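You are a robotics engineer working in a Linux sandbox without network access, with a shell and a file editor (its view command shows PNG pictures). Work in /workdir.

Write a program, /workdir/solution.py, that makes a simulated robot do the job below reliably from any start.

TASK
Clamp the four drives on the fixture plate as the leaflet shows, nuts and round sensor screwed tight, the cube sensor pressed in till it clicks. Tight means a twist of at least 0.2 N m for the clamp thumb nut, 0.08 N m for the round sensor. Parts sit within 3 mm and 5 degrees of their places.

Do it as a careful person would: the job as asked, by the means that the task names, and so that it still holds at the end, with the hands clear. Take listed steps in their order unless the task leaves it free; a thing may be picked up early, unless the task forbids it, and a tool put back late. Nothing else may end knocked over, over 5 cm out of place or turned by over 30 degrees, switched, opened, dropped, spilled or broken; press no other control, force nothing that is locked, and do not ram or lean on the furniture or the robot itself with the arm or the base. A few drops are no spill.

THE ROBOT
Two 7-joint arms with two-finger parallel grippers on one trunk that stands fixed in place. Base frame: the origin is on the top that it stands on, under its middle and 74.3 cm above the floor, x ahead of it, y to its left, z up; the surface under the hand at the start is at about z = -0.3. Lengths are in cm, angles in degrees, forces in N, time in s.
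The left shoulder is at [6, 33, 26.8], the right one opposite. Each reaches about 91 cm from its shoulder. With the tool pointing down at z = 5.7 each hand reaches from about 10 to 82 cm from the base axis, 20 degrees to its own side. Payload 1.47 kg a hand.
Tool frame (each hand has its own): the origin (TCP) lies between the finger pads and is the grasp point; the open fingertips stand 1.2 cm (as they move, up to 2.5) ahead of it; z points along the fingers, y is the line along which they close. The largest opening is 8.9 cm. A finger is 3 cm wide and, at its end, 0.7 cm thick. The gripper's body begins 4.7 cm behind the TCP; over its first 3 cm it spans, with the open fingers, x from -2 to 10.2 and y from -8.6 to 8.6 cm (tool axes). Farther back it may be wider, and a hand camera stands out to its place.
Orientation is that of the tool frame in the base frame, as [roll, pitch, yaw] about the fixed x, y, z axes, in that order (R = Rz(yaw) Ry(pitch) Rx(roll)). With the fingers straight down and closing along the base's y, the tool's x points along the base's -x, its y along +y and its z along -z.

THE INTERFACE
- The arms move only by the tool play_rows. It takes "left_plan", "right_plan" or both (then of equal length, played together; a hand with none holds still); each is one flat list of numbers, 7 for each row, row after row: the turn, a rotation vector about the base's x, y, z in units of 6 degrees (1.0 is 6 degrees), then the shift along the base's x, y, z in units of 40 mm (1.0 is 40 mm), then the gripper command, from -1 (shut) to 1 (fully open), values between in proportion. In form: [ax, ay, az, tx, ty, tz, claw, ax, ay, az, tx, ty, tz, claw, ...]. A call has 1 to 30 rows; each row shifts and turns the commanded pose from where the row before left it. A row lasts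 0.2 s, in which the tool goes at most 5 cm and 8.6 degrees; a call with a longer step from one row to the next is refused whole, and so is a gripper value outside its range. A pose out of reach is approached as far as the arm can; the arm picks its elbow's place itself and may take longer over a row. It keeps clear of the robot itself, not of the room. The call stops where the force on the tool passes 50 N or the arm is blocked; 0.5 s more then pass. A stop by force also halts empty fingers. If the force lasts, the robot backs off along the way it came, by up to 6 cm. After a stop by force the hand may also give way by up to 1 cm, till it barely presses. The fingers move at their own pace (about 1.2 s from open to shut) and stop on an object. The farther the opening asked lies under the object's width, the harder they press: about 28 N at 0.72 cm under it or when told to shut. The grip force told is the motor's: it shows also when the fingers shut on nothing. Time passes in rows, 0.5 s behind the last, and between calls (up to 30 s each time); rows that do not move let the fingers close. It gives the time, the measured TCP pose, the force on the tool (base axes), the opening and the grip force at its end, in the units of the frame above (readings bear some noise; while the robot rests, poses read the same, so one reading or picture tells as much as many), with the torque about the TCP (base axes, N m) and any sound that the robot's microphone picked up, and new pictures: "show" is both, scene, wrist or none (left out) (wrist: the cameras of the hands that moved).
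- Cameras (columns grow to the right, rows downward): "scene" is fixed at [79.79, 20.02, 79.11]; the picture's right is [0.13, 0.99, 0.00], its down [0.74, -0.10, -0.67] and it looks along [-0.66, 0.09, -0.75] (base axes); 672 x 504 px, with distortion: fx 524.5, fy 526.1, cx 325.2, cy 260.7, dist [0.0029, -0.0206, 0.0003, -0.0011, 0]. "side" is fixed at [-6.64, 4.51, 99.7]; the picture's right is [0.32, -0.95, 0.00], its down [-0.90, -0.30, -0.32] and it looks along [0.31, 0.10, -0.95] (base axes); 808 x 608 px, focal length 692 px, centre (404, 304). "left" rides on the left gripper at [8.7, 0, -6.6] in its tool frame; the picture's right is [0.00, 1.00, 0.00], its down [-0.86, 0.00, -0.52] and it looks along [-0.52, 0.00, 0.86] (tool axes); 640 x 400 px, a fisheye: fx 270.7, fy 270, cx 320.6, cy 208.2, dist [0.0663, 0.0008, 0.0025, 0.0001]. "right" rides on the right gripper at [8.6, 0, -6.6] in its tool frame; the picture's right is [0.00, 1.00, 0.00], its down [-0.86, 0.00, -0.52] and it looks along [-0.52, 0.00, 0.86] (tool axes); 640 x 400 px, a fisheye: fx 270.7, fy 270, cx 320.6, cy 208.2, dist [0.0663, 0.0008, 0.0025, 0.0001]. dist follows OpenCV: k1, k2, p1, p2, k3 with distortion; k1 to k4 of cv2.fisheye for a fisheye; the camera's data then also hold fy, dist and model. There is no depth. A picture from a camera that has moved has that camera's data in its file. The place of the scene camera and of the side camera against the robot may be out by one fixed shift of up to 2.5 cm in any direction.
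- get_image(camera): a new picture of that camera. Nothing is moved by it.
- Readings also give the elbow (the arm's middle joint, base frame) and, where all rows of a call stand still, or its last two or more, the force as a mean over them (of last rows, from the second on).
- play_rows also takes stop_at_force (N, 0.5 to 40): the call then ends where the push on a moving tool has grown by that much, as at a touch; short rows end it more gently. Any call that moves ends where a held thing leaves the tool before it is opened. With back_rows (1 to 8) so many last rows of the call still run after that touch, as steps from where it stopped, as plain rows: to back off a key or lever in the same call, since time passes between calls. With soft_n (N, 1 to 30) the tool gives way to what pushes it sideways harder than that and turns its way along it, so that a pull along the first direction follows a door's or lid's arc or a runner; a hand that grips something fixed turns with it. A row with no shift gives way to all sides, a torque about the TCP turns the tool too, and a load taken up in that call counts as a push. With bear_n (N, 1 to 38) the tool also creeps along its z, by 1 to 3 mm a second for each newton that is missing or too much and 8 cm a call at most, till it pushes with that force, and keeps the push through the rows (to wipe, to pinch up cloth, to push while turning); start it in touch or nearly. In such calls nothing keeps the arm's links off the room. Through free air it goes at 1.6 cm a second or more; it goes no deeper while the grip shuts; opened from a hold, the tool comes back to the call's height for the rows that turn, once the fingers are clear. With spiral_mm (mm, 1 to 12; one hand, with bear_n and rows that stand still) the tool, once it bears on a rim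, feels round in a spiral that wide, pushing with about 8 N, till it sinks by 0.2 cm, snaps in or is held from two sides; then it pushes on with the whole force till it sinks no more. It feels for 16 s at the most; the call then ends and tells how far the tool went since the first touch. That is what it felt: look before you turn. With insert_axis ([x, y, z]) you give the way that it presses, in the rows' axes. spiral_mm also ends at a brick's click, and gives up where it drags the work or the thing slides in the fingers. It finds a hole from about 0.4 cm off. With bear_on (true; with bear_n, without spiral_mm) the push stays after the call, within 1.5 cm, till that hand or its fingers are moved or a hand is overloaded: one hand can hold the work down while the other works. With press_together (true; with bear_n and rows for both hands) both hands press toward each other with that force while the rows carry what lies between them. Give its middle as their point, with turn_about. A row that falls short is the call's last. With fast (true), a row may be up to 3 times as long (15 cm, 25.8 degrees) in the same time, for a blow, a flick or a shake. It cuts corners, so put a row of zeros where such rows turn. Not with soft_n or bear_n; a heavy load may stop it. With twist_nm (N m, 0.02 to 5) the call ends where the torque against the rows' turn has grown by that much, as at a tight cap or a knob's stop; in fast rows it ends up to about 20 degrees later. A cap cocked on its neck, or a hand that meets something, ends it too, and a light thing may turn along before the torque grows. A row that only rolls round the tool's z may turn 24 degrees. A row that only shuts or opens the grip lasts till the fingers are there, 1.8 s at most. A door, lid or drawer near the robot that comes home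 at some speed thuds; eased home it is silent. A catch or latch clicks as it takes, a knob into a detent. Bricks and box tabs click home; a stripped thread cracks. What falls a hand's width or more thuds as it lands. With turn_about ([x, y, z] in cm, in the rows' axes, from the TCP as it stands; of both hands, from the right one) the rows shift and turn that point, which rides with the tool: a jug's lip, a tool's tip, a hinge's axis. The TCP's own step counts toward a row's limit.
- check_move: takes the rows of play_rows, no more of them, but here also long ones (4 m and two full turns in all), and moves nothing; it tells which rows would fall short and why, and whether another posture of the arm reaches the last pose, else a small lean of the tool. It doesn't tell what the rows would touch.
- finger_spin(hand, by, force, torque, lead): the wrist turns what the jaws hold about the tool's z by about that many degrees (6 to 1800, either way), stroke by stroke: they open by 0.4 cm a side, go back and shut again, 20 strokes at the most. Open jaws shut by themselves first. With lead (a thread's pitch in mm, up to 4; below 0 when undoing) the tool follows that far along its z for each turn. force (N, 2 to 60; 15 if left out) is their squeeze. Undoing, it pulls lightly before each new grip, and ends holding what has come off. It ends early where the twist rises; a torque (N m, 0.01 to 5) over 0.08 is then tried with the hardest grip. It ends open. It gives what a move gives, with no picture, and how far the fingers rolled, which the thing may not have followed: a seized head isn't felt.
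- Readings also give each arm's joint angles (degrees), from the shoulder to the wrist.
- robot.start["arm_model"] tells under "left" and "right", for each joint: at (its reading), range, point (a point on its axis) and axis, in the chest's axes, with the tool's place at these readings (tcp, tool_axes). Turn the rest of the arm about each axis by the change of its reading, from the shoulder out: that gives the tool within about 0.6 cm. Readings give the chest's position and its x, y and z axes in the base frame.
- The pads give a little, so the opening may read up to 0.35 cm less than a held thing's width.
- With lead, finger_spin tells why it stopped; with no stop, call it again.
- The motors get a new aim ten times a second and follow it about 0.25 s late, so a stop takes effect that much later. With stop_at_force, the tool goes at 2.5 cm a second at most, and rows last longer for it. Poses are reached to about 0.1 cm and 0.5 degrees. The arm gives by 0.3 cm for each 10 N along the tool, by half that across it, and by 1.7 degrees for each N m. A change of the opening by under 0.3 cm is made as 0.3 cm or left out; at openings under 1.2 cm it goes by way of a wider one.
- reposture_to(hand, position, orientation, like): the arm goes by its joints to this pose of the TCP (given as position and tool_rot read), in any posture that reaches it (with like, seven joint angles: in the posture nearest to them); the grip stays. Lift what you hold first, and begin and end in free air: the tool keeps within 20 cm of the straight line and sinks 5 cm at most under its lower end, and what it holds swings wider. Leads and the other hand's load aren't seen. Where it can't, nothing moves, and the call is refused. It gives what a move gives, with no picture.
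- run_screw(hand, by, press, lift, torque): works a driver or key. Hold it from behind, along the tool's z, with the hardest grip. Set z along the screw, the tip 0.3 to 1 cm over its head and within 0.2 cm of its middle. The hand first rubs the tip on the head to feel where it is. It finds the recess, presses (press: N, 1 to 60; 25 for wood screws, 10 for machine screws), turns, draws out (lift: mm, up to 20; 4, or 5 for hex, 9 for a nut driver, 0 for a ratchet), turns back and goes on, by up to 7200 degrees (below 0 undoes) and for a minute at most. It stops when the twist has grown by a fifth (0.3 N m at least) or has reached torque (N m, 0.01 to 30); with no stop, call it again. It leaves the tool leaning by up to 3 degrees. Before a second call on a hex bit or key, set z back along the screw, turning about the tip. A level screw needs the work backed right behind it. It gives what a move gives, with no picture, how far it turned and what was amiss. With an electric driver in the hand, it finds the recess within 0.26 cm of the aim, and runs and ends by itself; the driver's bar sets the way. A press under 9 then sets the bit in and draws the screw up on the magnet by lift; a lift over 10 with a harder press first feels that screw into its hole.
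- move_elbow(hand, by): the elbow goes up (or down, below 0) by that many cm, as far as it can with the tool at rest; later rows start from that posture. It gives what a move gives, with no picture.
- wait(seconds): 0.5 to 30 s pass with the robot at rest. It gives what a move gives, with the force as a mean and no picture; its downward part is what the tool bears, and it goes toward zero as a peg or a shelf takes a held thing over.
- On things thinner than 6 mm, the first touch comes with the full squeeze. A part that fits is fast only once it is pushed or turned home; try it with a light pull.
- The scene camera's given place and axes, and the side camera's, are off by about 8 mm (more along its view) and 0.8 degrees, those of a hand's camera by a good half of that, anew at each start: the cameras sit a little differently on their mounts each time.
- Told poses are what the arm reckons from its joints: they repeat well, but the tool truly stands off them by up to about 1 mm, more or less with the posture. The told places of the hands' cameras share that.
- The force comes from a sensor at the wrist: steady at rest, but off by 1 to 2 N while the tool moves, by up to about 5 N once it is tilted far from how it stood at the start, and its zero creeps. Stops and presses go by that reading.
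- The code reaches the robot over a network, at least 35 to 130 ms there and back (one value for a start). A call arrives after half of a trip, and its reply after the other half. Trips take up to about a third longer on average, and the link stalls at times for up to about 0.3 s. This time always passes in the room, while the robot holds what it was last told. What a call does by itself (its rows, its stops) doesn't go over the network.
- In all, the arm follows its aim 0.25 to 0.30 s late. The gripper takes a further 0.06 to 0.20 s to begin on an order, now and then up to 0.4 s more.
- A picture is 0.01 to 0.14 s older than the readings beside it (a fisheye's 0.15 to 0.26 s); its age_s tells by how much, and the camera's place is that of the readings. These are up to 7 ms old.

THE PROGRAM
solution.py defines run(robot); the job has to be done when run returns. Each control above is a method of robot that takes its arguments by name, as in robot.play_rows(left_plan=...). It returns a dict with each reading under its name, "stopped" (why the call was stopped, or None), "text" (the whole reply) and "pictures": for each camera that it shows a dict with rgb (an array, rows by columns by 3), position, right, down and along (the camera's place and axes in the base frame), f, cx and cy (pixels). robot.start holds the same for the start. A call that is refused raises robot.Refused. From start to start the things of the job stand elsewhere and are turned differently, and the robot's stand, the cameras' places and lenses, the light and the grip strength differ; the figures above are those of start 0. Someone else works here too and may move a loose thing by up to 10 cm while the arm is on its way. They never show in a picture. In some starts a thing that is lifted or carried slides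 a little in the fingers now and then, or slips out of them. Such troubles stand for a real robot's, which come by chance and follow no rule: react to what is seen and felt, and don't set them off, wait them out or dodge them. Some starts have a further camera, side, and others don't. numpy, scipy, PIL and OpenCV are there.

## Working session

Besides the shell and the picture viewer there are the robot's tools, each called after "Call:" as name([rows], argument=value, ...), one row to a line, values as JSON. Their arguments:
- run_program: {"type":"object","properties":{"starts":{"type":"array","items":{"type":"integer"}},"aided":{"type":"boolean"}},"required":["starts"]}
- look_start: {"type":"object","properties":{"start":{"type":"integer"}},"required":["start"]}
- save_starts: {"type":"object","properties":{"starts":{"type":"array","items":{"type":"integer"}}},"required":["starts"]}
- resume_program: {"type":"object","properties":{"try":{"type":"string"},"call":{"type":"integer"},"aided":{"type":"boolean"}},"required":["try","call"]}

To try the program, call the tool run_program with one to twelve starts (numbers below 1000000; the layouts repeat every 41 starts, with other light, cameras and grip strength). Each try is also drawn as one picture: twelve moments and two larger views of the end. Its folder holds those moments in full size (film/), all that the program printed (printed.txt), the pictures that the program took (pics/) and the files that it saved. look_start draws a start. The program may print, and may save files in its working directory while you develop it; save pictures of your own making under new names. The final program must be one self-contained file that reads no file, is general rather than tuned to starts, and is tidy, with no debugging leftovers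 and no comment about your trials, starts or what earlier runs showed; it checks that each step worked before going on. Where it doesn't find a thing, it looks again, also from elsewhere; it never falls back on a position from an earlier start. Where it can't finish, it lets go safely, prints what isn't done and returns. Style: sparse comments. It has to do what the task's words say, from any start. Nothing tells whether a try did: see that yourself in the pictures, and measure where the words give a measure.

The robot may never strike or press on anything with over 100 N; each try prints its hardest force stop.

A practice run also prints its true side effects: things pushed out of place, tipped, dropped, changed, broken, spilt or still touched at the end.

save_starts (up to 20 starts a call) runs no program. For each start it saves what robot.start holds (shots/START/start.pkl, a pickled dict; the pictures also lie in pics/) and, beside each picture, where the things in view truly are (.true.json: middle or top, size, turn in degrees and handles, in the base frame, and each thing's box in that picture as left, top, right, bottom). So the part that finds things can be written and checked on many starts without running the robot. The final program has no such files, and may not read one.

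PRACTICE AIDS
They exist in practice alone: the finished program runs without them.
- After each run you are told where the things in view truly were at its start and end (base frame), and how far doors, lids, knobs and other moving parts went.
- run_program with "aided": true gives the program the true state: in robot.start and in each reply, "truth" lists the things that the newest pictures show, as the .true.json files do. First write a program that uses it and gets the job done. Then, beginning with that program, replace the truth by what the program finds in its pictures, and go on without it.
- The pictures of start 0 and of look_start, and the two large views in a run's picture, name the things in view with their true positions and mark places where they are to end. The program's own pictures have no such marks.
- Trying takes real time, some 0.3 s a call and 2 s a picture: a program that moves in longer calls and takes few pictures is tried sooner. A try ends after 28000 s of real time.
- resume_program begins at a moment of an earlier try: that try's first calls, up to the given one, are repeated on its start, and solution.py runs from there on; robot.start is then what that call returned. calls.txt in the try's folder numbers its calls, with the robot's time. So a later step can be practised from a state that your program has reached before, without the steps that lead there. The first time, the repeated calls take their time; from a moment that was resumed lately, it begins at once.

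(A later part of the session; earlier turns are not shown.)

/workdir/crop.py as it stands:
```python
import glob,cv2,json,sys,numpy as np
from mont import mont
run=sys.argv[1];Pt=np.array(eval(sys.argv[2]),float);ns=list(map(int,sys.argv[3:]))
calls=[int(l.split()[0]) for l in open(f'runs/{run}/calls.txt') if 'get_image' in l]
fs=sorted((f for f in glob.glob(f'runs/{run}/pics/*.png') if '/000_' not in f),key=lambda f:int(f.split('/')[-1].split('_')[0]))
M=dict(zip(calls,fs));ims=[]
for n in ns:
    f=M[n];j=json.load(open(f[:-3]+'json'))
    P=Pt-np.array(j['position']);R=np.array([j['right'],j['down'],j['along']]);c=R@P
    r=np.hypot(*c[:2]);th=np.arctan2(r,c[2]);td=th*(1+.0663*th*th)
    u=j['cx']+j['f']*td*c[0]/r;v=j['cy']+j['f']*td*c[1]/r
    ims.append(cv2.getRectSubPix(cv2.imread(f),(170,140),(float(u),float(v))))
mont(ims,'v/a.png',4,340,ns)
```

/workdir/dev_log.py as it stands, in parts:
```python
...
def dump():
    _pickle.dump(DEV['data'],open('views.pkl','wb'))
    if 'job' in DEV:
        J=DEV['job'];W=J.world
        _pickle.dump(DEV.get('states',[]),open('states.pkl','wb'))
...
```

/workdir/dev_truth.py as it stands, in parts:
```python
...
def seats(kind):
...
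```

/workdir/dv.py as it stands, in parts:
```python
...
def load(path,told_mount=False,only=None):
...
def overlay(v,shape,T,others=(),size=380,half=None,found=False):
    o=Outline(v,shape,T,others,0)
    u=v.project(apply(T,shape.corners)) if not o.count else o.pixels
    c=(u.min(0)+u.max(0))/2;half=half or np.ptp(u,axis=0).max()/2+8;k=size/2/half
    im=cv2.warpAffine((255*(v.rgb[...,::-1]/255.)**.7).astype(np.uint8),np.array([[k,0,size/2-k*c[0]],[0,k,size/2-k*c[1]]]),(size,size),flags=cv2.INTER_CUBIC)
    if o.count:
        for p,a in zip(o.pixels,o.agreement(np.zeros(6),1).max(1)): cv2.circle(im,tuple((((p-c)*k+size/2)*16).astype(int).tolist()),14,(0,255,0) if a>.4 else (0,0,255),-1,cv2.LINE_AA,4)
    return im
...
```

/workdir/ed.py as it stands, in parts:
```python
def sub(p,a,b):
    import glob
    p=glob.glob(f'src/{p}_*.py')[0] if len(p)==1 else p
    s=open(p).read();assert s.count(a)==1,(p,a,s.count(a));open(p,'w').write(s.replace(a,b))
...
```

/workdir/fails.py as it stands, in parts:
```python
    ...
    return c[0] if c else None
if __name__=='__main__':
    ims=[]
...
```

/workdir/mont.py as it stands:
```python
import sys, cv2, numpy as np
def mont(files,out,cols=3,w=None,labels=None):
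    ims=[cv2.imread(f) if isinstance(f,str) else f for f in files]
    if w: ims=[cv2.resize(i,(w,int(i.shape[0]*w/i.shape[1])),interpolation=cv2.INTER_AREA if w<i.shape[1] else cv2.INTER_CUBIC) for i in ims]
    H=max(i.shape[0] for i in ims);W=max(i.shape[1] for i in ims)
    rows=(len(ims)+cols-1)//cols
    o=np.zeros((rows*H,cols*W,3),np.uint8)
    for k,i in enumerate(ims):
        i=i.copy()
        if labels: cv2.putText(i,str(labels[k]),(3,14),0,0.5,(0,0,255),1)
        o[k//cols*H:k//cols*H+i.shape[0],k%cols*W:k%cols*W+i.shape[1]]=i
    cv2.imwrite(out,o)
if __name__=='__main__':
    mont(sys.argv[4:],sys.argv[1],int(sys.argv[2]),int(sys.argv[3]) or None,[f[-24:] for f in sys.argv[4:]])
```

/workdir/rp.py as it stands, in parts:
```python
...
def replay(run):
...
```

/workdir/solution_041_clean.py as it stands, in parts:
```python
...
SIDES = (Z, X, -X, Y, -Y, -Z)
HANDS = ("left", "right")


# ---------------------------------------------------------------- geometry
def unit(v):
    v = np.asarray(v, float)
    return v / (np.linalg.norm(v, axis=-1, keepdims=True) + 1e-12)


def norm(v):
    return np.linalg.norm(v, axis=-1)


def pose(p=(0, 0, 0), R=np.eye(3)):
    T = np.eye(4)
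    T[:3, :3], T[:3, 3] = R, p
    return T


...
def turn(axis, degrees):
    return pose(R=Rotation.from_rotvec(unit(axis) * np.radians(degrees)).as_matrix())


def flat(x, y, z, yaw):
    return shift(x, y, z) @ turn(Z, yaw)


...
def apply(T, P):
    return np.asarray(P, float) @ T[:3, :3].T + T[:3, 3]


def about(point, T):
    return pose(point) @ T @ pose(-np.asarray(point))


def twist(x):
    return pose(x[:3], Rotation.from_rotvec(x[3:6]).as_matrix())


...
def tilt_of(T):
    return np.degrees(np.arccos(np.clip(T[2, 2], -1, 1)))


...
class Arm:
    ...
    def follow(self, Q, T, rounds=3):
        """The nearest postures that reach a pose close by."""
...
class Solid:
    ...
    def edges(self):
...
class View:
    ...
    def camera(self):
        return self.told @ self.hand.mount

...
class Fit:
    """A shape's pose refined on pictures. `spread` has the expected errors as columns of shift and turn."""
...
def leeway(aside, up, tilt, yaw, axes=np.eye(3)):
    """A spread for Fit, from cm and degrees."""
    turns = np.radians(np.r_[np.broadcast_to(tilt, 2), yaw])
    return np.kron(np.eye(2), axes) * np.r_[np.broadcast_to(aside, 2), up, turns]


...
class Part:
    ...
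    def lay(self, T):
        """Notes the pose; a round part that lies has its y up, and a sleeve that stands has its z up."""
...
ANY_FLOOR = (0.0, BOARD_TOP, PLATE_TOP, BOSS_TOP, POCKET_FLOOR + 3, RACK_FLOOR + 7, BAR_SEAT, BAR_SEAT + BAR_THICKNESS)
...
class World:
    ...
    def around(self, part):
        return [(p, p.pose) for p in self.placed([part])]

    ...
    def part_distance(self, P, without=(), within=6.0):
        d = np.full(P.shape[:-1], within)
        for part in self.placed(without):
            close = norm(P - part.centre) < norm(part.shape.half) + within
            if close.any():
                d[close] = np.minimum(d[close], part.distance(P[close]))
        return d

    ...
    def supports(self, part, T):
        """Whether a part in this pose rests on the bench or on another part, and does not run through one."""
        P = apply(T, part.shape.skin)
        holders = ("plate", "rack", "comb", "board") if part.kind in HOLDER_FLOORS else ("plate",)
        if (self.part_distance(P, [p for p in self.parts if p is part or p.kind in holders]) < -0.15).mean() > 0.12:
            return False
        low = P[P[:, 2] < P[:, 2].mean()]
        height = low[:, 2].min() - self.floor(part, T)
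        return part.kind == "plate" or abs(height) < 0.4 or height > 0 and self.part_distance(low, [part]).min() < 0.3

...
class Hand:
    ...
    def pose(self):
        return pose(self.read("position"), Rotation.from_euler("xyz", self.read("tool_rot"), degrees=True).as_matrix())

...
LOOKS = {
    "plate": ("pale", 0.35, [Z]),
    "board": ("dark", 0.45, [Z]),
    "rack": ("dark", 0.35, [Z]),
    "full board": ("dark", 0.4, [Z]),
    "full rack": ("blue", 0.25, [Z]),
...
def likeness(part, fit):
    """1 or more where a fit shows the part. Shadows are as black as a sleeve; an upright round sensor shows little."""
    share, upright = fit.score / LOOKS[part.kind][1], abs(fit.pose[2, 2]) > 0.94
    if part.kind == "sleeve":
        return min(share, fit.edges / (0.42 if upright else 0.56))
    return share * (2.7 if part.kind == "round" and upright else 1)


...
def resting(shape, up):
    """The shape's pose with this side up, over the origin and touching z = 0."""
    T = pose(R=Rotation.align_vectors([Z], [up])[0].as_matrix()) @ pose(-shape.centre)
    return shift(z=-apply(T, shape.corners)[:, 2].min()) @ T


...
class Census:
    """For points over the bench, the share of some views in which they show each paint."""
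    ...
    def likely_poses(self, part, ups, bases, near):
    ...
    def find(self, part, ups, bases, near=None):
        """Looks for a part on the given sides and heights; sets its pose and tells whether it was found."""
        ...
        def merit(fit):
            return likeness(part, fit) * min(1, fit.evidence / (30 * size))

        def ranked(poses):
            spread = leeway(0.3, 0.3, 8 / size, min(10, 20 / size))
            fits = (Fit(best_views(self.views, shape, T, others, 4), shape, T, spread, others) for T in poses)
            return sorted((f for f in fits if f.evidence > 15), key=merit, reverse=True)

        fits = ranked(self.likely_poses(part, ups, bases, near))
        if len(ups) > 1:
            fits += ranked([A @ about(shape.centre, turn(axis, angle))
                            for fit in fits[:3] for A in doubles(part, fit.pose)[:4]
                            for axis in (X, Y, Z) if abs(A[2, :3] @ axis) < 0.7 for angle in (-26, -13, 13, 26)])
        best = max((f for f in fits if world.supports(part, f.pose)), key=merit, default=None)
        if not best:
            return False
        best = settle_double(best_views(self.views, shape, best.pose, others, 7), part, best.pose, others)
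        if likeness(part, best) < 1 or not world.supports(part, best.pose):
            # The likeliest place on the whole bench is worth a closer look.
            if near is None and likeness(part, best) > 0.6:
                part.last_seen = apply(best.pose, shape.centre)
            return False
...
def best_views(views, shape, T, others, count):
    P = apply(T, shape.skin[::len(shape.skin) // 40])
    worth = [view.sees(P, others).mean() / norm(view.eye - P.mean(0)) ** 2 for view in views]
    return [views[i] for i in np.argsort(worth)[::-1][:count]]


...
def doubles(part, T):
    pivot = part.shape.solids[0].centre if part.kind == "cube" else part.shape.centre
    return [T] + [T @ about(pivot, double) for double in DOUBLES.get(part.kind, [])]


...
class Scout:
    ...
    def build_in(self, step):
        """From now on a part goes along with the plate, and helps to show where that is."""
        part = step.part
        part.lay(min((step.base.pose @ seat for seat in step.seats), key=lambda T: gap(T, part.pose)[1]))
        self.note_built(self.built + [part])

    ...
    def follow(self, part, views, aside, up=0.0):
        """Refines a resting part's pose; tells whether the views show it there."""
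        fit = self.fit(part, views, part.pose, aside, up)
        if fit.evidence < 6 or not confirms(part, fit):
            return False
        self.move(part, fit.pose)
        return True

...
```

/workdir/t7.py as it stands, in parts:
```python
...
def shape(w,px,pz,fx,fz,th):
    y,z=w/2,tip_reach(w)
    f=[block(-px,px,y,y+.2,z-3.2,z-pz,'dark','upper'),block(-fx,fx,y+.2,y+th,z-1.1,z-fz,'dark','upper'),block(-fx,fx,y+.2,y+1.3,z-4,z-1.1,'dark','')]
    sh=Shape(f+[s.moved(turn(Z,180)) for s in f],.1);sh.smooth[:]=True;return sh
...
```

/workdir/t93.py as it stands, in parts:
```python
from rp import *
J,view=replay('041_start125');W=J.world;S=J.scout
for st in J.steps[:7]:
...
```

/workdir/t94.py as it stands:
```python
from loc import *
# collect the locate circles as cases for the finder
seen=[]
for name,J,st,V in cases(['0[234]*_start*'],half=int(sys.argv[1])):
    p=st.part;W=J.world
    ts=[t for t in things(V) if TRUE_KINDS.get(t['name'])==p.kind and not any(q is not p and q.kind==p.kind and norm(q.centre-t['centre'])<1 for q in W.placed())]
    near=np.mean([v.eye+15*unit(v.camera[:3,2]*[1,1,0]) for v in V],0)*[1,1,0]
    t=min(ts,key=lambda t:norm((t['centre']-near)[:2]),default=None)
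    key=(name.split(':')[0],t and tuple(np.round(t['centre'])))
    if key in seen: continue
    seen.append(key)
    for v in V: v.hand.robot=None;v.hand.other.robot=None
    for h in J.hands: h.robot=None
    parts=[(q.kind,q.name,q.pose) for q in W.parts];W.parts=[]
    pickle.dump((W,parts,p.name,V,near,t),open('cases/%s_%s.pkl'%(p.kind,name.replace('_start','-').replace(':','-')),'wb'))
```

```bash
cd /workdir && cat > bench.py <<'E'
from dv import *
# python3 bench.py TAG HALF PATTERN... : the finder on all kept locate circles
def getcase(f):
    W,parts,name,V,near,t=pickle.load(open(f,'rb'))
    for k,n,T in parts:
        p=Part(k,n);W.parts.append(p)
        if T is not None: p.lay(T)
    p=next(p for p in W.parts if p.name==name);p.pose=None
    return W,p,V,near,t
if __name__=='__main__':
    out={}
    for f in sorted(f for a in sys.argv[3:] for f in glob.glob(f'cases/{a}*.pkl'))[int(sys.argv[2])::2]:
        W,p,V,near,t=getcase(f);t0=time.process_time();C=Census(V,W);r=C.find(p,LOOKS[p.kind][2],ANY_FLOOR,near);b=C.note[2]
        err=lambda g:norm(apply(g.pose,p.shape.centre)-t['centre']) if t else 99
        rival=max((likeness(p,g)*min(1,g.evidence/30/p.shape.half.max()) for g in C.fits if err(g)>2),default=0)
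        out[f[6:-4]]=(r,b and err(b),b and b.edges,b and b.paint,b and b.evidence,b and likeness(p,b),b and tilt_of(b.pose),t and t['tilt'],rival,time.process_time()-t0,t and norm((t['centre']-near)[:2]))
    pickle.dump(out,open(f'/tmp/b_{sys.argv[1]}_{sys.argv[2]}.pkl','wb'))
E
cat > bshow.py <<'E'
import pickle,sys
def get(tag): return {k:v for h in (0,1) for k,v in pickle.load(open(f'/tmp/b_{tag}_{h}.pkl','rb')).items()}
def cls(v): return ('ok' if v[1]<.45 else 'near' if v[1]<1.5 else 'FALSE') if v[0] else ('miss' if v[10] is not None and v[10]<22 else 'none')
def f(v): return cls(v)+' '+' '.join('-' if x is None else '%.2f'%x if abs(x)<10 else '%.0f'%x for x in v[1:])
A=get(sys.argv[1]);B=sys.argv[2:] and sys.argv[2]!='all' and get(sys.argv[2])
import collections
for k in sorted(B or A):
    if B:
        if cls(A[k])!=cls(B[k]): print(k,f(A[k]),'=>',f(B[k]))
    elif cls(A[k]) not in('ok','none') or sys.argv[2:]: print(k,f(A[k]))
for D in (A,B):
    if D: print(dict(collections.Counter(cls(D[k]) for k in (B or A))),'cpu %.1f'%(sum(D[k][9] for k in (B or A))/len(B or A)))
E
cat > b.sh <<'E'
#!/bin/bash
export OMP_NUM_THREADS=1;t=$1;shift
python3 bench.py $t 0 "$@" & python3 bench.py $t 1 "$@"; wait
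E
chmod +x b.sh; time ./b.sh base ""
```

```text
Still running in the background as job /tmp/bash_jobs.1000/d84637d6f186 (pid 16880).
```

```bash
cd /workdir && sleep 240; ls -la /tmp/b_base_*; ps aux | grep bench.py | head -3
```

```text
-rw-r--r-- 1 agent agent 24122 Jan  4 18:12 /tmp/b_base_0.pkl
-rw-r--r-- 1 agent agent 24266 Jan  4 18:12 /tmp/b_base_1.pkl
agent    17257  0.0  0.0   4324  2664 ?        S    18:15   0:00 grep bench.py
```

```bash
cd /workdir && echo "name cls err edges paint evid like tilt truetilt rival cpu dist"; python3 bshow.py base | cut -c1-110; python3 bshow.py base all | grep ^sleeve | cut -c8-100
```

```text
name cls err edges paint evid like tilt truetilt rival cpu dist
bar_032-1-19 miss 17 0.20 0.59 251 0.33 114 90 0.30 9.54 0.08
bar_032-2-19 miss 4.82 0.23 0.56 186 0.36 103 113 0.27 7.52 4.07
bar_032-3-19 miss 22 0.19 0.40 239 0.21 115 90 0.19 9.63 0.16
bar_032-7-23 miss 18 0.34 0.59 169 0.56 92 90 0.37 7.36 0.25
bar_033-3-19 miss 17 0.16 0.94 169 0.43 154 90 0.28 7.67 0.29
bar_037-80-3 near 1.08 0.56 0.85 194 1.30 168 11 0.30 8.44 11
blue_025-25-54 near 0.80 0.57 0.76 219 1.72 0.28 0.00 0.91 13 0.10
comb_023-19-35 miss 8.77 0.38 0.88 324 0.95 75 0.00 0.95 16 0.25
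cube_038-99-121 miss 9.93 0.15 0.17 91 0.08 94 7.00 0.15 8.70 1.50
cube_039-99-16 miss 0.24 0.70 0.86 105 2.01 0.73 0.00 0.06 10 0.03
green_024-16-71 near 0.70 0.64 0.70 234 1.79 0.47 0.00 1.09 13 0.10
green_024-20-60 near 0.73 0.58 0.76 234 1.76 0.17 0.00 0.88 13 0.19
nut_031-43-163 FALSE 99 0.69 0.88 153 1.76 180 - 1.77 5.35 -
nut_031-43-184 FALSE 24 0.80 0.94 112 2.16 0.48 180 2.17 5.27 2.40
nut_035-84-78 FALSE 99 0.64 0.83 145 1.51 180 - 1.53 5.56 -
red_022-2-39 near 0.75 0.63 0.86 266 2.17 0.41 0.00 0.95 13 1.30
red_036-83-3 near 1.24 0.56 0.54 111 1.22 4.62 9.00 1.30 9.01 18
round_022-6-39 miss 14 0.21 0.25 124 0.47 169 0.00 0.44 6.82 2.71
round_023-14-16 FALSE 16 0.34 0.68 115 2.08 169 93 1.98 7.92 1.37
round_023-15-10 miss 15 0.35 0.30 110 0.92 14 93 0.99 5.78 0.75
round_023-16-13 near 0.65 0.33 0.36 95 1.07 12 93 0.05 4.78 0.48
round_023-19-10 near 0.90 0.32 0.46 128 1.33 18 95 0.88 8.13 0.39
sleeve_031-40-110 miss 18 0.53 0.94 100 0.96 90 0.00 0.89 4.08 0.16
sleeve_035-91-66 miss 15 0.55 0.87 123 0.99 90 0.00 0.99 4.25 0.04
sleeve_040-111-61 miss 17 0.50 0.87 114 0.89 90 0.00 0.89 4.19 0.04
yellow_024-13-68 near 0.72 0.50 0.78 269 1.57 0.77 0.00 0.86 14 0.15
yellow_024-14-67 near 0.85 0.52 0.95 251 1.97 4.84 0.00 0.97 14 0.08
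yellow_024-16-57 near 0.71 0.64 0.76 238 1.96 0.53 0.00 1.06 14 0.17
yellow_024-19-55 near 0.72 0.60 0.92 224 2.22 0.31 0.00 0.66 14 0.10
yellow_024-3-48 near 0.85 0.62 0.81 232 2.00 0.06 0.00 0.99 14 0.16
yellow_024-4-57 near 0.81 0.57 0.93 244 2.13 4.40 0.00 0.75 14 0.10
yellow_031-39-44 near 0.85 0.61 0.95 227 2.31 0.27 0.00 1.18 15 0.20
{'ok': 232, 'miss': 13, 'none': 2, 'FALSE': 4, 'near': 15} cpu 9.8
022-6-119 ok 0.07 0.59 0.66 145 1.40 0.18 0.00 0.67 5.37 0.06
022-6-129 ok 0.05 0.60 0.62 146 1.43 0.07 0.00 0.50 5.49 0.06
022-7-70 ok 0.10 0.69 0.87 147 1.65 0.02 0.00 0.77 5.32 0.17
024-15-63 ok 0.10 0.68 0.77 163 1.63 0.09 0.00 0.51 5.39 0.08
024-6-80 ok 0.04 0.56 0.62 109 1.34 0.30 0.00 1.03 4.31 0.15
025-23-54 ok 0.08 0.54 0.56 112 1.26 0.36 0.00 0.94 4.27 0.13
029-22-59 ok 0.07 0.58 0.69 124 1.38 0.65 0.00 0.97 4.35 0.06
029-28-59 ok 0.13 0.61 0.67 130 1.46 0.17 0.00 0.44 4.22 0.20
031-34-145 ok 0.08 0.61 0.75 167 1.45 0.15 0.00 0.63 5.28 0.13
031-36-75 ok 0.13 0.67 0.65 170 1.60 0.09 0.00 1.12 5.33 0.29
031-37-101 ok 0.12 0.66 0.88 144 1.57 0.59 0.00 1.07 5.48 0.17
031-37-75 ok 0.12 0.62 0.86 234 1.11 90 90 0.72 6.13 4.04
031-38-134 ok 0.05 0.64 0.83 106 1.53 0.31 0.00 0.58 4.39 0.18
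031-38-146 ok 0.16 0.78 0.78 175 1.39 90 90 0.86 5.37 6.40
031-38-160 ok 0.05 0.56 0.59 159 1.34 0.04 0.00 0.70 5.00 0.12
031-39-91 ok 0.04 0.65 0.86 167 1.54 0.31 0.00 1.01 5.37 0.10
031-40-110 miss 18 0.53 0.94 100 0.96 90 0.00 0.89 4.08 0.16
031-40-122 ok 0.17 0.67 0.77 224 1.20 90 90 0.91 6.51 3.22
031-40-96 ok 0.15 0.82 0.85 178 1.46 99 81 0.97 6.01 3.90
031-43-114 ok 0.06 0.72 0.86 152 1.70 0.29 0.00 0.98 5.91 0.06
031-44-184 ok 0.09 0.74 0.79 154 1.33 90 90 0.95 5.70 19
031-44-210 ok 0.12 0.74 0.73 167 1.31 91 90 1.30 5.55 4.92
031-45-156 ok 0.07 0.58 0.66 162 1.37 0.03 0.00 0.74 5.37 0.14
035-91-66 miss 15 0.55 0.87 123 0.99 90 0.00 0.99 4.25 0.04
035-93-63 ok 0.16 0.53 0.69 143 1.25 0.62 0.00 0.97 5.31 0.11
040-111-61 miss 17 0.50 0.87 114 0.89 90 0.00 0.89 4.19 0.04
040-111-73 ok 0.05 0.71 0.81 178 1.27 91 90 0.99 5.53 6.41
040-114-92 ok 0.15 0.65 0.87 165 1.56 0.36 0.00 0.91 5.58 0.10
040-117-75 ok 0.13 0.59 0.79 139 1.41 0.69 0.00 0.95 5.72 0.17
```

```bash
cd /workdir && cat > t95.py <<'E'
from rp import *
J,view=replay('041_start125');W=J.world;S=J.scout
for st in J.steps[:7]:
    st.part.lay(J.plate.pose@st.seats[0]);S.build_in(st)
sl=J.steps[7].part;sl.pose=None
C=[(351,354,357,360),(363,366,369,372),(441,444,447,450),(549,552,555,558),(604,607,610,613),(659,662,665,668),(714,717,720,723)]
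V=[view(n) for n in C[0]+C[1]];S.follow(J.plate,V,.25)
T=flat(34.2,6.8,W.level+.4,-34)@resting(sl.shape,X)
best=max((Fit(V,sl.shape,about(apply(T,sl.shape.centre),turn(T[:3,1],a))@T,leeway(.3,.3,3,5),W.around(sl)) for a in (-8,0,8)),key=lambda f:f.edges)
c=apply(best.pose,sl.shape.centre);print(best.edges,best.paint,c,best.pose[:3,2])
parts=[(q.kind,q.name,q.pose) for q in W.parts];VV=[[view(n) for n in ns] for ns in C];W.parts=[]
for h in J.hands: h.robot=None
for ns,V in zip(C,VV):
    near=np.mean([v.eye+15*unit(v.camera[:3,2]*[1,1,0]) for v in V],0)*[1,1,0];print(near)
    pickle.dump((W,parts,sl.name,V,near,dict(centre=c,tilt=tilt_of(best.pose))),open('cases/sleeve_041-125-%d.pkl'%ns[0],'wb'))
E
OMP_NUM_THREADS=1 python3 t95.py; ./b.sh s0 sleeve_041; python3 bshow.py s0 all
```

```text
0.8309060330428457 0.8401948764899373 [34.274  6.711  1.091] [-0.831  0.541  0.134]
[30.7   10.062  0.   ]
[28.501 -6.287  0.   ]
[34.293 38.424  0.   ]
[30.038 30.352  0.   ]
[34.278 38.37   0.   ]
[33.781 37.743  0.   ]
[29.897 38.976  0.   ]
sleeve_041-125-351 FALSE 14 0.59 0.92 158 1.06 88 82 1.06 5.55 4.90
sleeve_041-125-363 miss 0.50 0.49 0.87 141 0.88 92 82 0.66 5.49 14
sleeve_041-125-441 none 34 0.39 0.89 120 0.94 13 82 0.94 5.40 32
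sleeve_041-125-549 none 32 0.38 0.75 119 0.91 14 82 0.91 5.53 24
sleeve_041-125-604 none 34 0.40 0.86 121 0.94 2.18 82 0.97 5.45 32
sleeve_041-125-659 none 34 0.37 0.90 124 0.66 27 82 0.66 5.50 31
sleeve_041-125-714 none 27 0.42 0.38 202 0.67 87 82 0.67 5.57 33
{'FALSE': 1, 'none': 5, 'miss': 1} cpu 5.5
```

```bash
cd /workdir && cat ed.py | head -20; cat > /tmp/e.py <<'E'
from ed import *
sub('h','''        fits = ranked(self.likely_poses(part, ups, bases, near))
        if len(ups) > 1:
            fits += ranked([A @ about(shape.centre, turn(axis, angle))
                            for fit in fits[:3] for A in doubles(part, fit.pose)[:4]
                            for axis in (X, Y, Z) if abs(A[2, :3] @ axis) < 0.7 for angle in (-26, -13, 13, 26)])
''','''        def leaders(count):
            """The best fit at each of the best places."""
            ahead = []
            for fit in sorted(fits, key=merit, reverse=True):
                if all(norm(apply(fit.pose, shape.centre) - apply(T, shape.centre)) > size for T in ahead):
                    ahead.append(fit.pose)
            return ahead[:count]

        fits = ranked(self.likely_poses(part, ups, bases, near))
        if len(ups) > 1:
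            fits += ranked([A @ about(shape.centre, turn(axis, angle))
                            for fit in fits[:3] for A in doubles(part, fit.pose)[:4]
                            for axis in (X, Y, Z) if abs(A[2, :3] @ axis) < 0.7 for angle in (-26, -13, 13, 26)])
            # A fallen part may lean on something, and a fit can catch on wrong edges.
            for count in (8, 4, 2):
                fits += ranked([T @ about(shape.centre, twist(jolt * np.repeat([0.3, 0.45 / max(size, 2)], 3)))
                                for T in leaders(count) for jolt in RANDOM.normal(size=(6, 6))])
''')
sub('a','''HANDS = ("left", "right")
''','''HANDS = ("left", "right")
RANDOM = np.random.default_rng(0)
''')
E
PYTHONPATH=. python3 /tmp/e.py && time ./b.sh s1 sleeve; python3 bshow.py s1 all | cut -c8-
```

```text
def sub(p,a,b):
    import glob
    p=glob.glob(f'src/{p}_*.py')[0] if len(p)==1 else p
    s=open(p).read();assert s.count(a)==1,(p,a,s.count(a));open(p,'w').write(s.replace(a,b))
def cut(p,a,z,b):
    import glob
    p=glob.glob(f'src/{p}_*.py')[0] if len(p)==1 else p
    s=open(p).read();assert s.count(a)==1,(p,a,s.count(a));i=s.index(a);j=s.index(z,i) if z else len(s);open(p,'w').write(s[:i]+b+s[j:])
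022-6-119 ok 0.07 0.58 0.66 145 1.39 0.27 0.00 0.91 11 0.06
022-6-129 ok 0.05 0.60 0.62 146 1.43 0.07 0.00 0.50 11 0.06
022-7-70 ok 0.10 0.69 0.87 147 1.65 0.02 0.00 0.84 11 0.17
024-15-63 ok 0.10 0.68 0.77 163 1.63 0.09 0.00 0.63 11 0.08
024-6-80 ok 0.05 0.56 0.64 109 1.34 0.31 0.00 1.10 8.46 0.15
025-23-54 ok 0.08 0.54 0.56 112 1.26 0.36 0.00 0.97 8.65 0.13
029-22-59 ok 0.07 0.58 0.69 124 1.37 0.65 0.00 0.99 8.62 0.06
029-28-59 ok 0.13 0.61 0.67 130 1.46 0.17 0.00 0.68 8.53 0.20
031-34-145 ok 0.08 0.61 0.75 167 1.45 0.15 0.00 0.66 11 0.13
031-36-75 ok 0.13 0.67 0.65 170 1.59 0.08 0.00 1.12 11 0.29
031-37-101 ok 0.12 0.66 0.88 144 1.57 0.59 0.00 1.08 12 0.17
031-37-75 ok 0.12 0.62 0.86 234 1.11 90 90 0.97 13 4.04
031-38-134 ok 0.05 0.63 0.84 106 1.50 0.30 0.00 0.58 8.61 0.18
031-38-146 ok 0.16 0.77 0.79 175 1.38 90 90 0.86 11 6.40
031-38-160 ok 0.05 0.57 0.59 159 1.35 0.05 0.00 0.71 10 0.12
031-39-91 ok 0.04 0.65 0.86 167 1.54 0.31 0.00 1.09 11 0.10
031-40-110 miss 18 0.55 0.95 102 0.97 89 0.00 0.91 8.09 0.16
031-40-122 ok 0.17 0.67 0.77 224 1.20 90 90 0.93 13 3.22
031-40-96 ok 0.15 0.82 0.85 178 1.46 99 81 0.97 12 3.90
031-43-114 ok 0.06 0.71 0.85 152 1.70 0.30 0.00 0.98 12 0.06
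031-44-184 ok 0.09 0.74 0.81 158 1.31 90 90 1.13 11 19
031-44-210 ok 0.12 0.74 0.73 166 1.31 90 90 1.30 11 4.92
031-45-156 ok 0.07 0.57 0.67 162 1.36 0.02 0.00 0.83 10 0.14
035-91-66 FALSE 13 0.61 0.84 116 1.09 90 0.00 1.10 8.70 0.04
035-93-63 ok 0.15 0.53 0.68 142 1.26 0.52 0.00 0.98 11 0.11
040-111-61 miss 17 0.50 0.87 114 0.89 90 0.00 0.89 8.29 0.04
040-111-73 ok 0.05 0.71 0.81 178 1.27 91 90 1.00 11 6.41
040-114-92 ok 0.15 0.65 0.87 165 1.56 0.36 0.00 0.92 11 0.10
040-117-75 ok 0.13 0.60 0.78 138 1.42 0.65 0.00 1.05 12 0.17
041-125-351 FALSE 4.95 0.67 0.77 156 1.60 0.10 82 1.62 11 4.90
041-125-363 FALSE 4.88 0.75 0.71 123 1.79 0.34 82 1.83 11 14
041-125-441 none 34 0.42 0.88 119 0.99 10 82 0.99 11 32
041-125-549 none 32 0.38 0.75 119 0.91 14 82 0.91 11 24
041-125-604 none 34 0.40 0.86 121 0.94 2.18 82 0.97 11 32
041-125-659 none 34 0.37 0.89 125 0.88 17 82 0.88 11 31
041-125-714 none 32 0.43 0.59 148 0.76 90 82 0.77 11 33
26, 'miss': 2, 'FALSE': 3, 'none': 5} cpu 10.7
real	3m19.564s
user	6m24.532s
sys	0m0.917s
```

```bash
cd /workdir && cat > /tmp/e.py <<'E'
from ed import *
sub('f','''        if (self.part_distance(P, [p for p in self.parts if p is part or p.kind in holders]) < -0.15).mean() > 0.12:
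            return False
''','''        depth = -self.part_distance(np.r_[P, [P.mean(0)]], [p for p in self.parts if p is part or p.kind in holders])
        if (depth > 0.15).mean() > 0.12 or depth[-1] > 0.35:
            return False
''')
E
PYTHONPATH=. python3 /tmp/e.py; cat > t96.py <<'E'
from bench import *
ims=[]
for n in sys.argv[1:]:
    W,p,V,near,t=getcase(f'cases/sleeve_{n}.pkl');C=Census(V,W);r=C.find(p,LOOKS[p.kind][2],ANY_FLOOR,near);b=C.note[2]
    err=lambda g:norm(apply(g.pose,p.shape.centre)-t['centre'])
    g=max((g for g in C.fits if err(g)>2),key=lambda g:likeness(p,g)*min(1,g.evidence/95))
    print(n,r,'err%.2f'%err(b),*('e%.2f f%.2f p%.2f n%.0f %s'%(g.edges,g.firmness,g.paint,g.evidence,apply(g.pose,p.shape.centre).round(1)) for g in (b,g)))
    ims+=[overlay(v,p.shape,g.pose,W.around(p),210,45) for v in best_views(V,p.shape,g.pose,W.around(p),2)]
mont(ims,'v/a.png',6)
E
OMP_NUM_THREADS=1 python3 t96.py 024-6-80 031-36-75 031-37-101 031-39-91 031-44-184 031-44-210 035-91-66 040-117-75 041-125-351
```

```text
024-6-80 True err0.04 e0.56 f0.59 p0.64 n109 [42.3 27.   4.1] e0.62 f0.59 p0.59 n114 [32.6  9.8  1.1]
031-36-75 True err0.13 e0.67 f0.71 p0.63 n170 [26.6 -5.3  3.3] e0.63 f0.59 p0.86 n159 [ 29.  -17.   -0.4]
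031-37-101 True err0.12 e0.66 f0.66 p0.88 n144 [37.2  3.1  3.4] e0.61 f0.62 p0.79 n164 [29.5 19.3  9.2]
031-39-91 True err0.04 e0.65 f0.66 p0.86 n167 [35.2 -9.6  3.3] e0.61 f0.56 p0.83 n168 [ 33.2 -20.   -0.5]
031-44-184 True err0.09 e0.74 f0.74 p0.79 n154 [49.4 15.8 -0.1] e0.45 f0.47 p0.75 n111 [22.8 32.3  2.9]
031-44-210 True err0.12 e0.74 f0.70 p0.73 n167 [35.7  5.5 -0.1] e0.73 f0.73 p0.74 n147 [49.3 15.8 -0. ]
035-91-66 False err12.90 e0.61 f0.60 p0.85 n116 [ 31.5 -13.7   0.1] e0.61 f0.60 p0.85 n116 [ 31.5 -13.7   0.1]
040-117-75 True err0.13 e0.59 f0.58 p0.79 n138 [24.9 18.9  5.3] e0.55 f0.52 p0.78 n118 [20.1 39.   2.5]
041-125-351 True err14.19 e0.59 f0.56 p0.92 n158 [28.5 -6.2  0.3] e0.59 f0.56 p0.92 n158 [28.5 -6.2  0.3]
```

View /workdir/v/a.png

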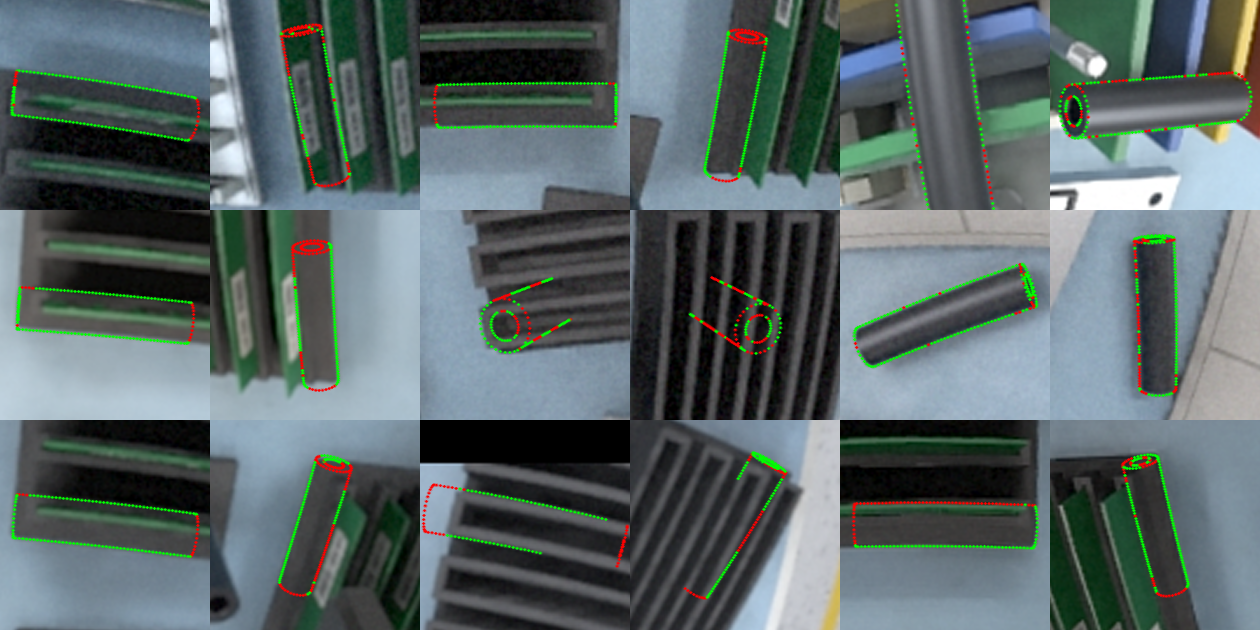

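```bash
cd /workdir && cat > t97.py <<'E'
from bench import *
for n in sys.argv[1:]:
    W,p,V,near,t=getcase(f'cases/sleeve_{n}.pkl');C=Census(V,W);g0=Census.guesses
    def g(self,part,up,base,area,count):
        r=g0(self,part,up,base,area,30)
        if up[0] and base<1: print(n,base,' '.join('%.2f%s'%(s,'*'*int(norm((apply(T,p.shape.centre)-t['centre'])[:2])<1.5)) for s,T in r))
        return r[:count]
    Census.guesses=g;C.likely_poses(p,LOOKS[p.kind][2],ANY_FLOOR,near);Census.guesses=g0
E
OMP_NUM_THREADS=1 python3 t97.py 041-125-351 041-125-363 031-37-75 031-38-146 031-40-122 031-40-96 040-111-73; grep -n "sleeve" src/c_shapes.py; sed -n '/^class Shape/,/^def /p' src/c_shapes.py
```

```text
041-125-351 0.0 0.53 0.46 0.44 0.44 0.41 0.41 0.39 0.37 0.37 0.36* 0.36 0.36 0.36 0.35 0.34 0.34 0.34 0.34 0.33 0.31 0.31 0.30 0.30 0.30 0.29 0.29 0.28 0.28 0.28 0.27
041-125-351 0.6 0.41 0.41 0.34 0.34 0.34 0.32 0.32* 0.31 0.30 0.29 0.29 0.28 0.28 0.27 0.27 0.27 0.26 0.26 0.26 0.25 0.25* 0.25 0.24 0.24 0.23 0.23 0.23 0.23 0.23 0.23
041-125-363 0.0 0.44 0.40* 0.38 0.38 0.36 0.36 0.35* 0.34 0.33 0.33 0.32 0.32 0.31 0.30 0.30 0.30 0.29 0.29 0.28 0.28 0.27 0.27 0.26 0.26 0.26 0.26 0.26 0.26 0.26 0.25
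041-125-363 0.6 0.39 0.37 0.36 0.35* 0.32 0.32 0.31 0.31* 0.30 0.29 0.28 0.28 0.27 0.27 0.27 0.26 0.26 0.24 0.24 0.24 0.23 0.23 0.22 0.22 0.22 0.22 0.21 0.21 0.21 0.21
031-37-75 0.0 0.40 0.35 0.35 0.34 0.34 0.34 0.34 0.34 0.33 0.32 0.31 0.31 0.31 0.30 0.29 0.28 0.28 0.27 0.27 0.27 0.27 0.27 0.27 0.27 0.26 0.26 0.26 0.26 0.26 0.25
031-37-75 0.6 0.41 0.33 0.32 0.31 0.31 0.30 0.30 0.30 0.30 0.30 0.29 0.29 0.29 0.28 0.28 0.27 0.27 0.27 0.27 0.27 0.26 0.26 0.26 0.26 0.26 0.26 0.25 0.25 0.25 0.25
031-38-146 0.0 0.48* 0.41 0.37 0.36 0.33 0.32 0.32 0.32 0.32 0.30 0.29* 0.27 0.27 0.27* 0.26 0.26 0.25 0.25 0.25 0.24 0.23 0.23 0.23 0.22 0.22 0.22 0.22 0.21 0.21 0.21
031-38-146 0.6 0.24 0.22 0.21 0.21 0.20 0.20 0.20 0.20 0.20 0.19 0.19 0.18 0.18 0.18 0.18 0.18 0.18 0.18 0.17 0.17 0.17 0.17 0.17 0.17 0.17 0.17 0.17 0.16 0.16 0.16
031-40-122 0.0 0.39 0.39 0.36 0.32 0.32 0.31 0.31 0.31 0.30 0.28 0.28 0.28 0.26 0.26 0.26 0.26 0.26 0.25 0.23 0.23 0.22 0.22 0.22 0.21 0.21 0.21 0.20 0.20 0.20 0.20
031-40-122 0.6 0.40 0.38 0.34 0.32 0.31 0.30 0.30 0.29 0.29 0.28 0.28 0.27 0.24 0.24 0.24 0.24 0.23 0.23 0.23 0.23 0.22 0.22 0.22 0.22 0.20 0.20 0.20 0.20 0.20 0.20
031-40-96 0.0 0.64* 0.55 0.51 0.47 0.43 0.41 0.39 0.38 0.37 0.35 0.34 0.33 0.33 0.32 0.32 0.31 0.31 0.31 0.31 0.31 0.31 0.30 0.30 0.30* 0.29 0.29 0.29 0.29 0.29 0.28
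031-40-96 0.6 0.59* 0.37 0.33 0.32 0.31 0.31 0.31 0.31 0.30 0.30 0.30 0.29 0.28 0.28 0.27 0.25 0.25 0.25 0.24 0.24 0.24 0.23 0.23 0.23 0.23 0.23 0.22 0.21 0.21 0.21
040-111-73 0.0 0.56 0.55 0.51 0.50 0.45 0.42 0.42 0.41 0.41* 0.40 0.37 0.36 0.31 0.31 0.29 0.29 0.29 0.28 0.28 0.28 0.28 0.28* 0.27 0.26 0.26 0.25 0.25 0.24* 0.24 0.23
040-111-73 0.6 0.37* 0.33 0.27* 0.27 0.26 0.25 0.25 0.25 0.25 0.23 0.23 0.23 0.23 0.23 0.22 0.22 0.22 0.22 0.22 0.21 0.21 0.21 0.21 0.20 0.20 0.20 0.20 0.20 0.20 0.20
181:    "sleeve": Shape([rod(0.9, 0, SLEEVE_LENGTH, "black"), rod(0.5, -0.005, SLEEVE_LENGTH + 0.005, "hole")],
201:    "board": [("sleeve", shift(*peg, BOARD_TOP)) for peg in PEGS],
class Shape:
    """Edge and surface samples of a part, and the coarse bodies (centre, half size, round) that bound it."""

    def __init__(self, solids, spacing, bodies=None, is_round=False):
        self.solids, self.spacing, self.is_round = solids, spacing, is_round
        self.corners = np.concatenate([np.r_[s.low, s.high] for s in solids])
        low, high = self.corners.min(0), self.corners.max(0)
        self.centre, self.half = (low + high) / 2, (high - low) / 2
        self.bodies = bodies or [(self.centre, self.half, is_round)]
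        rows, paints, skins, skin_paints = [], [], [], []
        for solid in solids:
            others = [s for s in solids if s is not solid]
            for a, b, n1, n2 in solid.edges():
                count = max(1, round(norm(b - a) / spacing))
                P = a + np.outer((np.arange(count) + 0.5) / count, b - a)
                P = P[~self.seam(P, n1, n2, [s for s in others if s.paint == solid.paint])]
                rows += [(*p, *((b - a) / count), *n1, *n2) for p in P]
                paints += [solid.paint] * len(P)
            P, N = solid.skin(1.6 * spacing)
            bare = ~np.any([s.holds(P + 0.004 * N) for s in others] + [np.zeros(len(P), bool)], 0)
            skins.append(np.c_[P, N][bare])
            skin_paints += [solid.paint] * bare.sum()
        self.points, self.steps, self.n1, self.n2 = np.split(np.array(rows), 4, 1)
        self.smooth = (self.n1 * self.n2).sum(1) > 0.9
        self.skin, self.skin_normals = np.split(np.concatenate(skins), 2, 1)
        self.paints, self.skin_paints = np.array(paints), np.array(skin_paints)

    @staticmethod
    def seam(P, n1, n2, others):
        """Where a face runs on flush into another piece, so that no edge shows."""
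        def inside(offset):
            return np.any([s.holds(P + 0.02 * offset) for s in others] + [np.zeros(len(P), bool)], 0)
        return (inside(n1 - n2) | inside(n2 - n1)) & ~inside(n1 + n2)

    def hides(self, P, eye):
        hidden = np.zeros(len(P), bool)
        near = norm(np.cross(unit(eye - P), self.centre - P)) < norm(self.half)
        if near.any():
            hidden[near] = np.any([s.hides(P[near], eye) for s in self.solids], 0)
        return hidden


PLATE_TOP, STUD_X, STUD_TOP, COLLAR_TOP = 1.2, 7.2, 11.25, 1.5
BOSS, BOSS_TOP, BOSS_STUD_TOP = (7.4, -5.2), 2.4, 2.9
POCKET_Y, POCKET_FLOOR, RIM_TOP = 4.8, 1.3, 1.6
SLOTS, SLOT_FLOOR = (-3.9, -1.3, 1.3, 3.9), 0.8
SLEEVE_SEAT, SLEEVE_LENGTH, BAR_THICKNESS, CLIP_TOP = 1.78, 7.32, 1.2, 1.6
BAR_SEAT = SLEEVE_SEAT + SLEEVE_LENGTH
RACK_FLOOR, BOARD_TOP, PEGS = 0.6, 0.6, ((-2.8, 6.2), (2.8, 6.2))
# The leaflet's order, toward the round sensor.
DRIVES = ("red", "yellow", "blue", "green")


def plate_shape():
```

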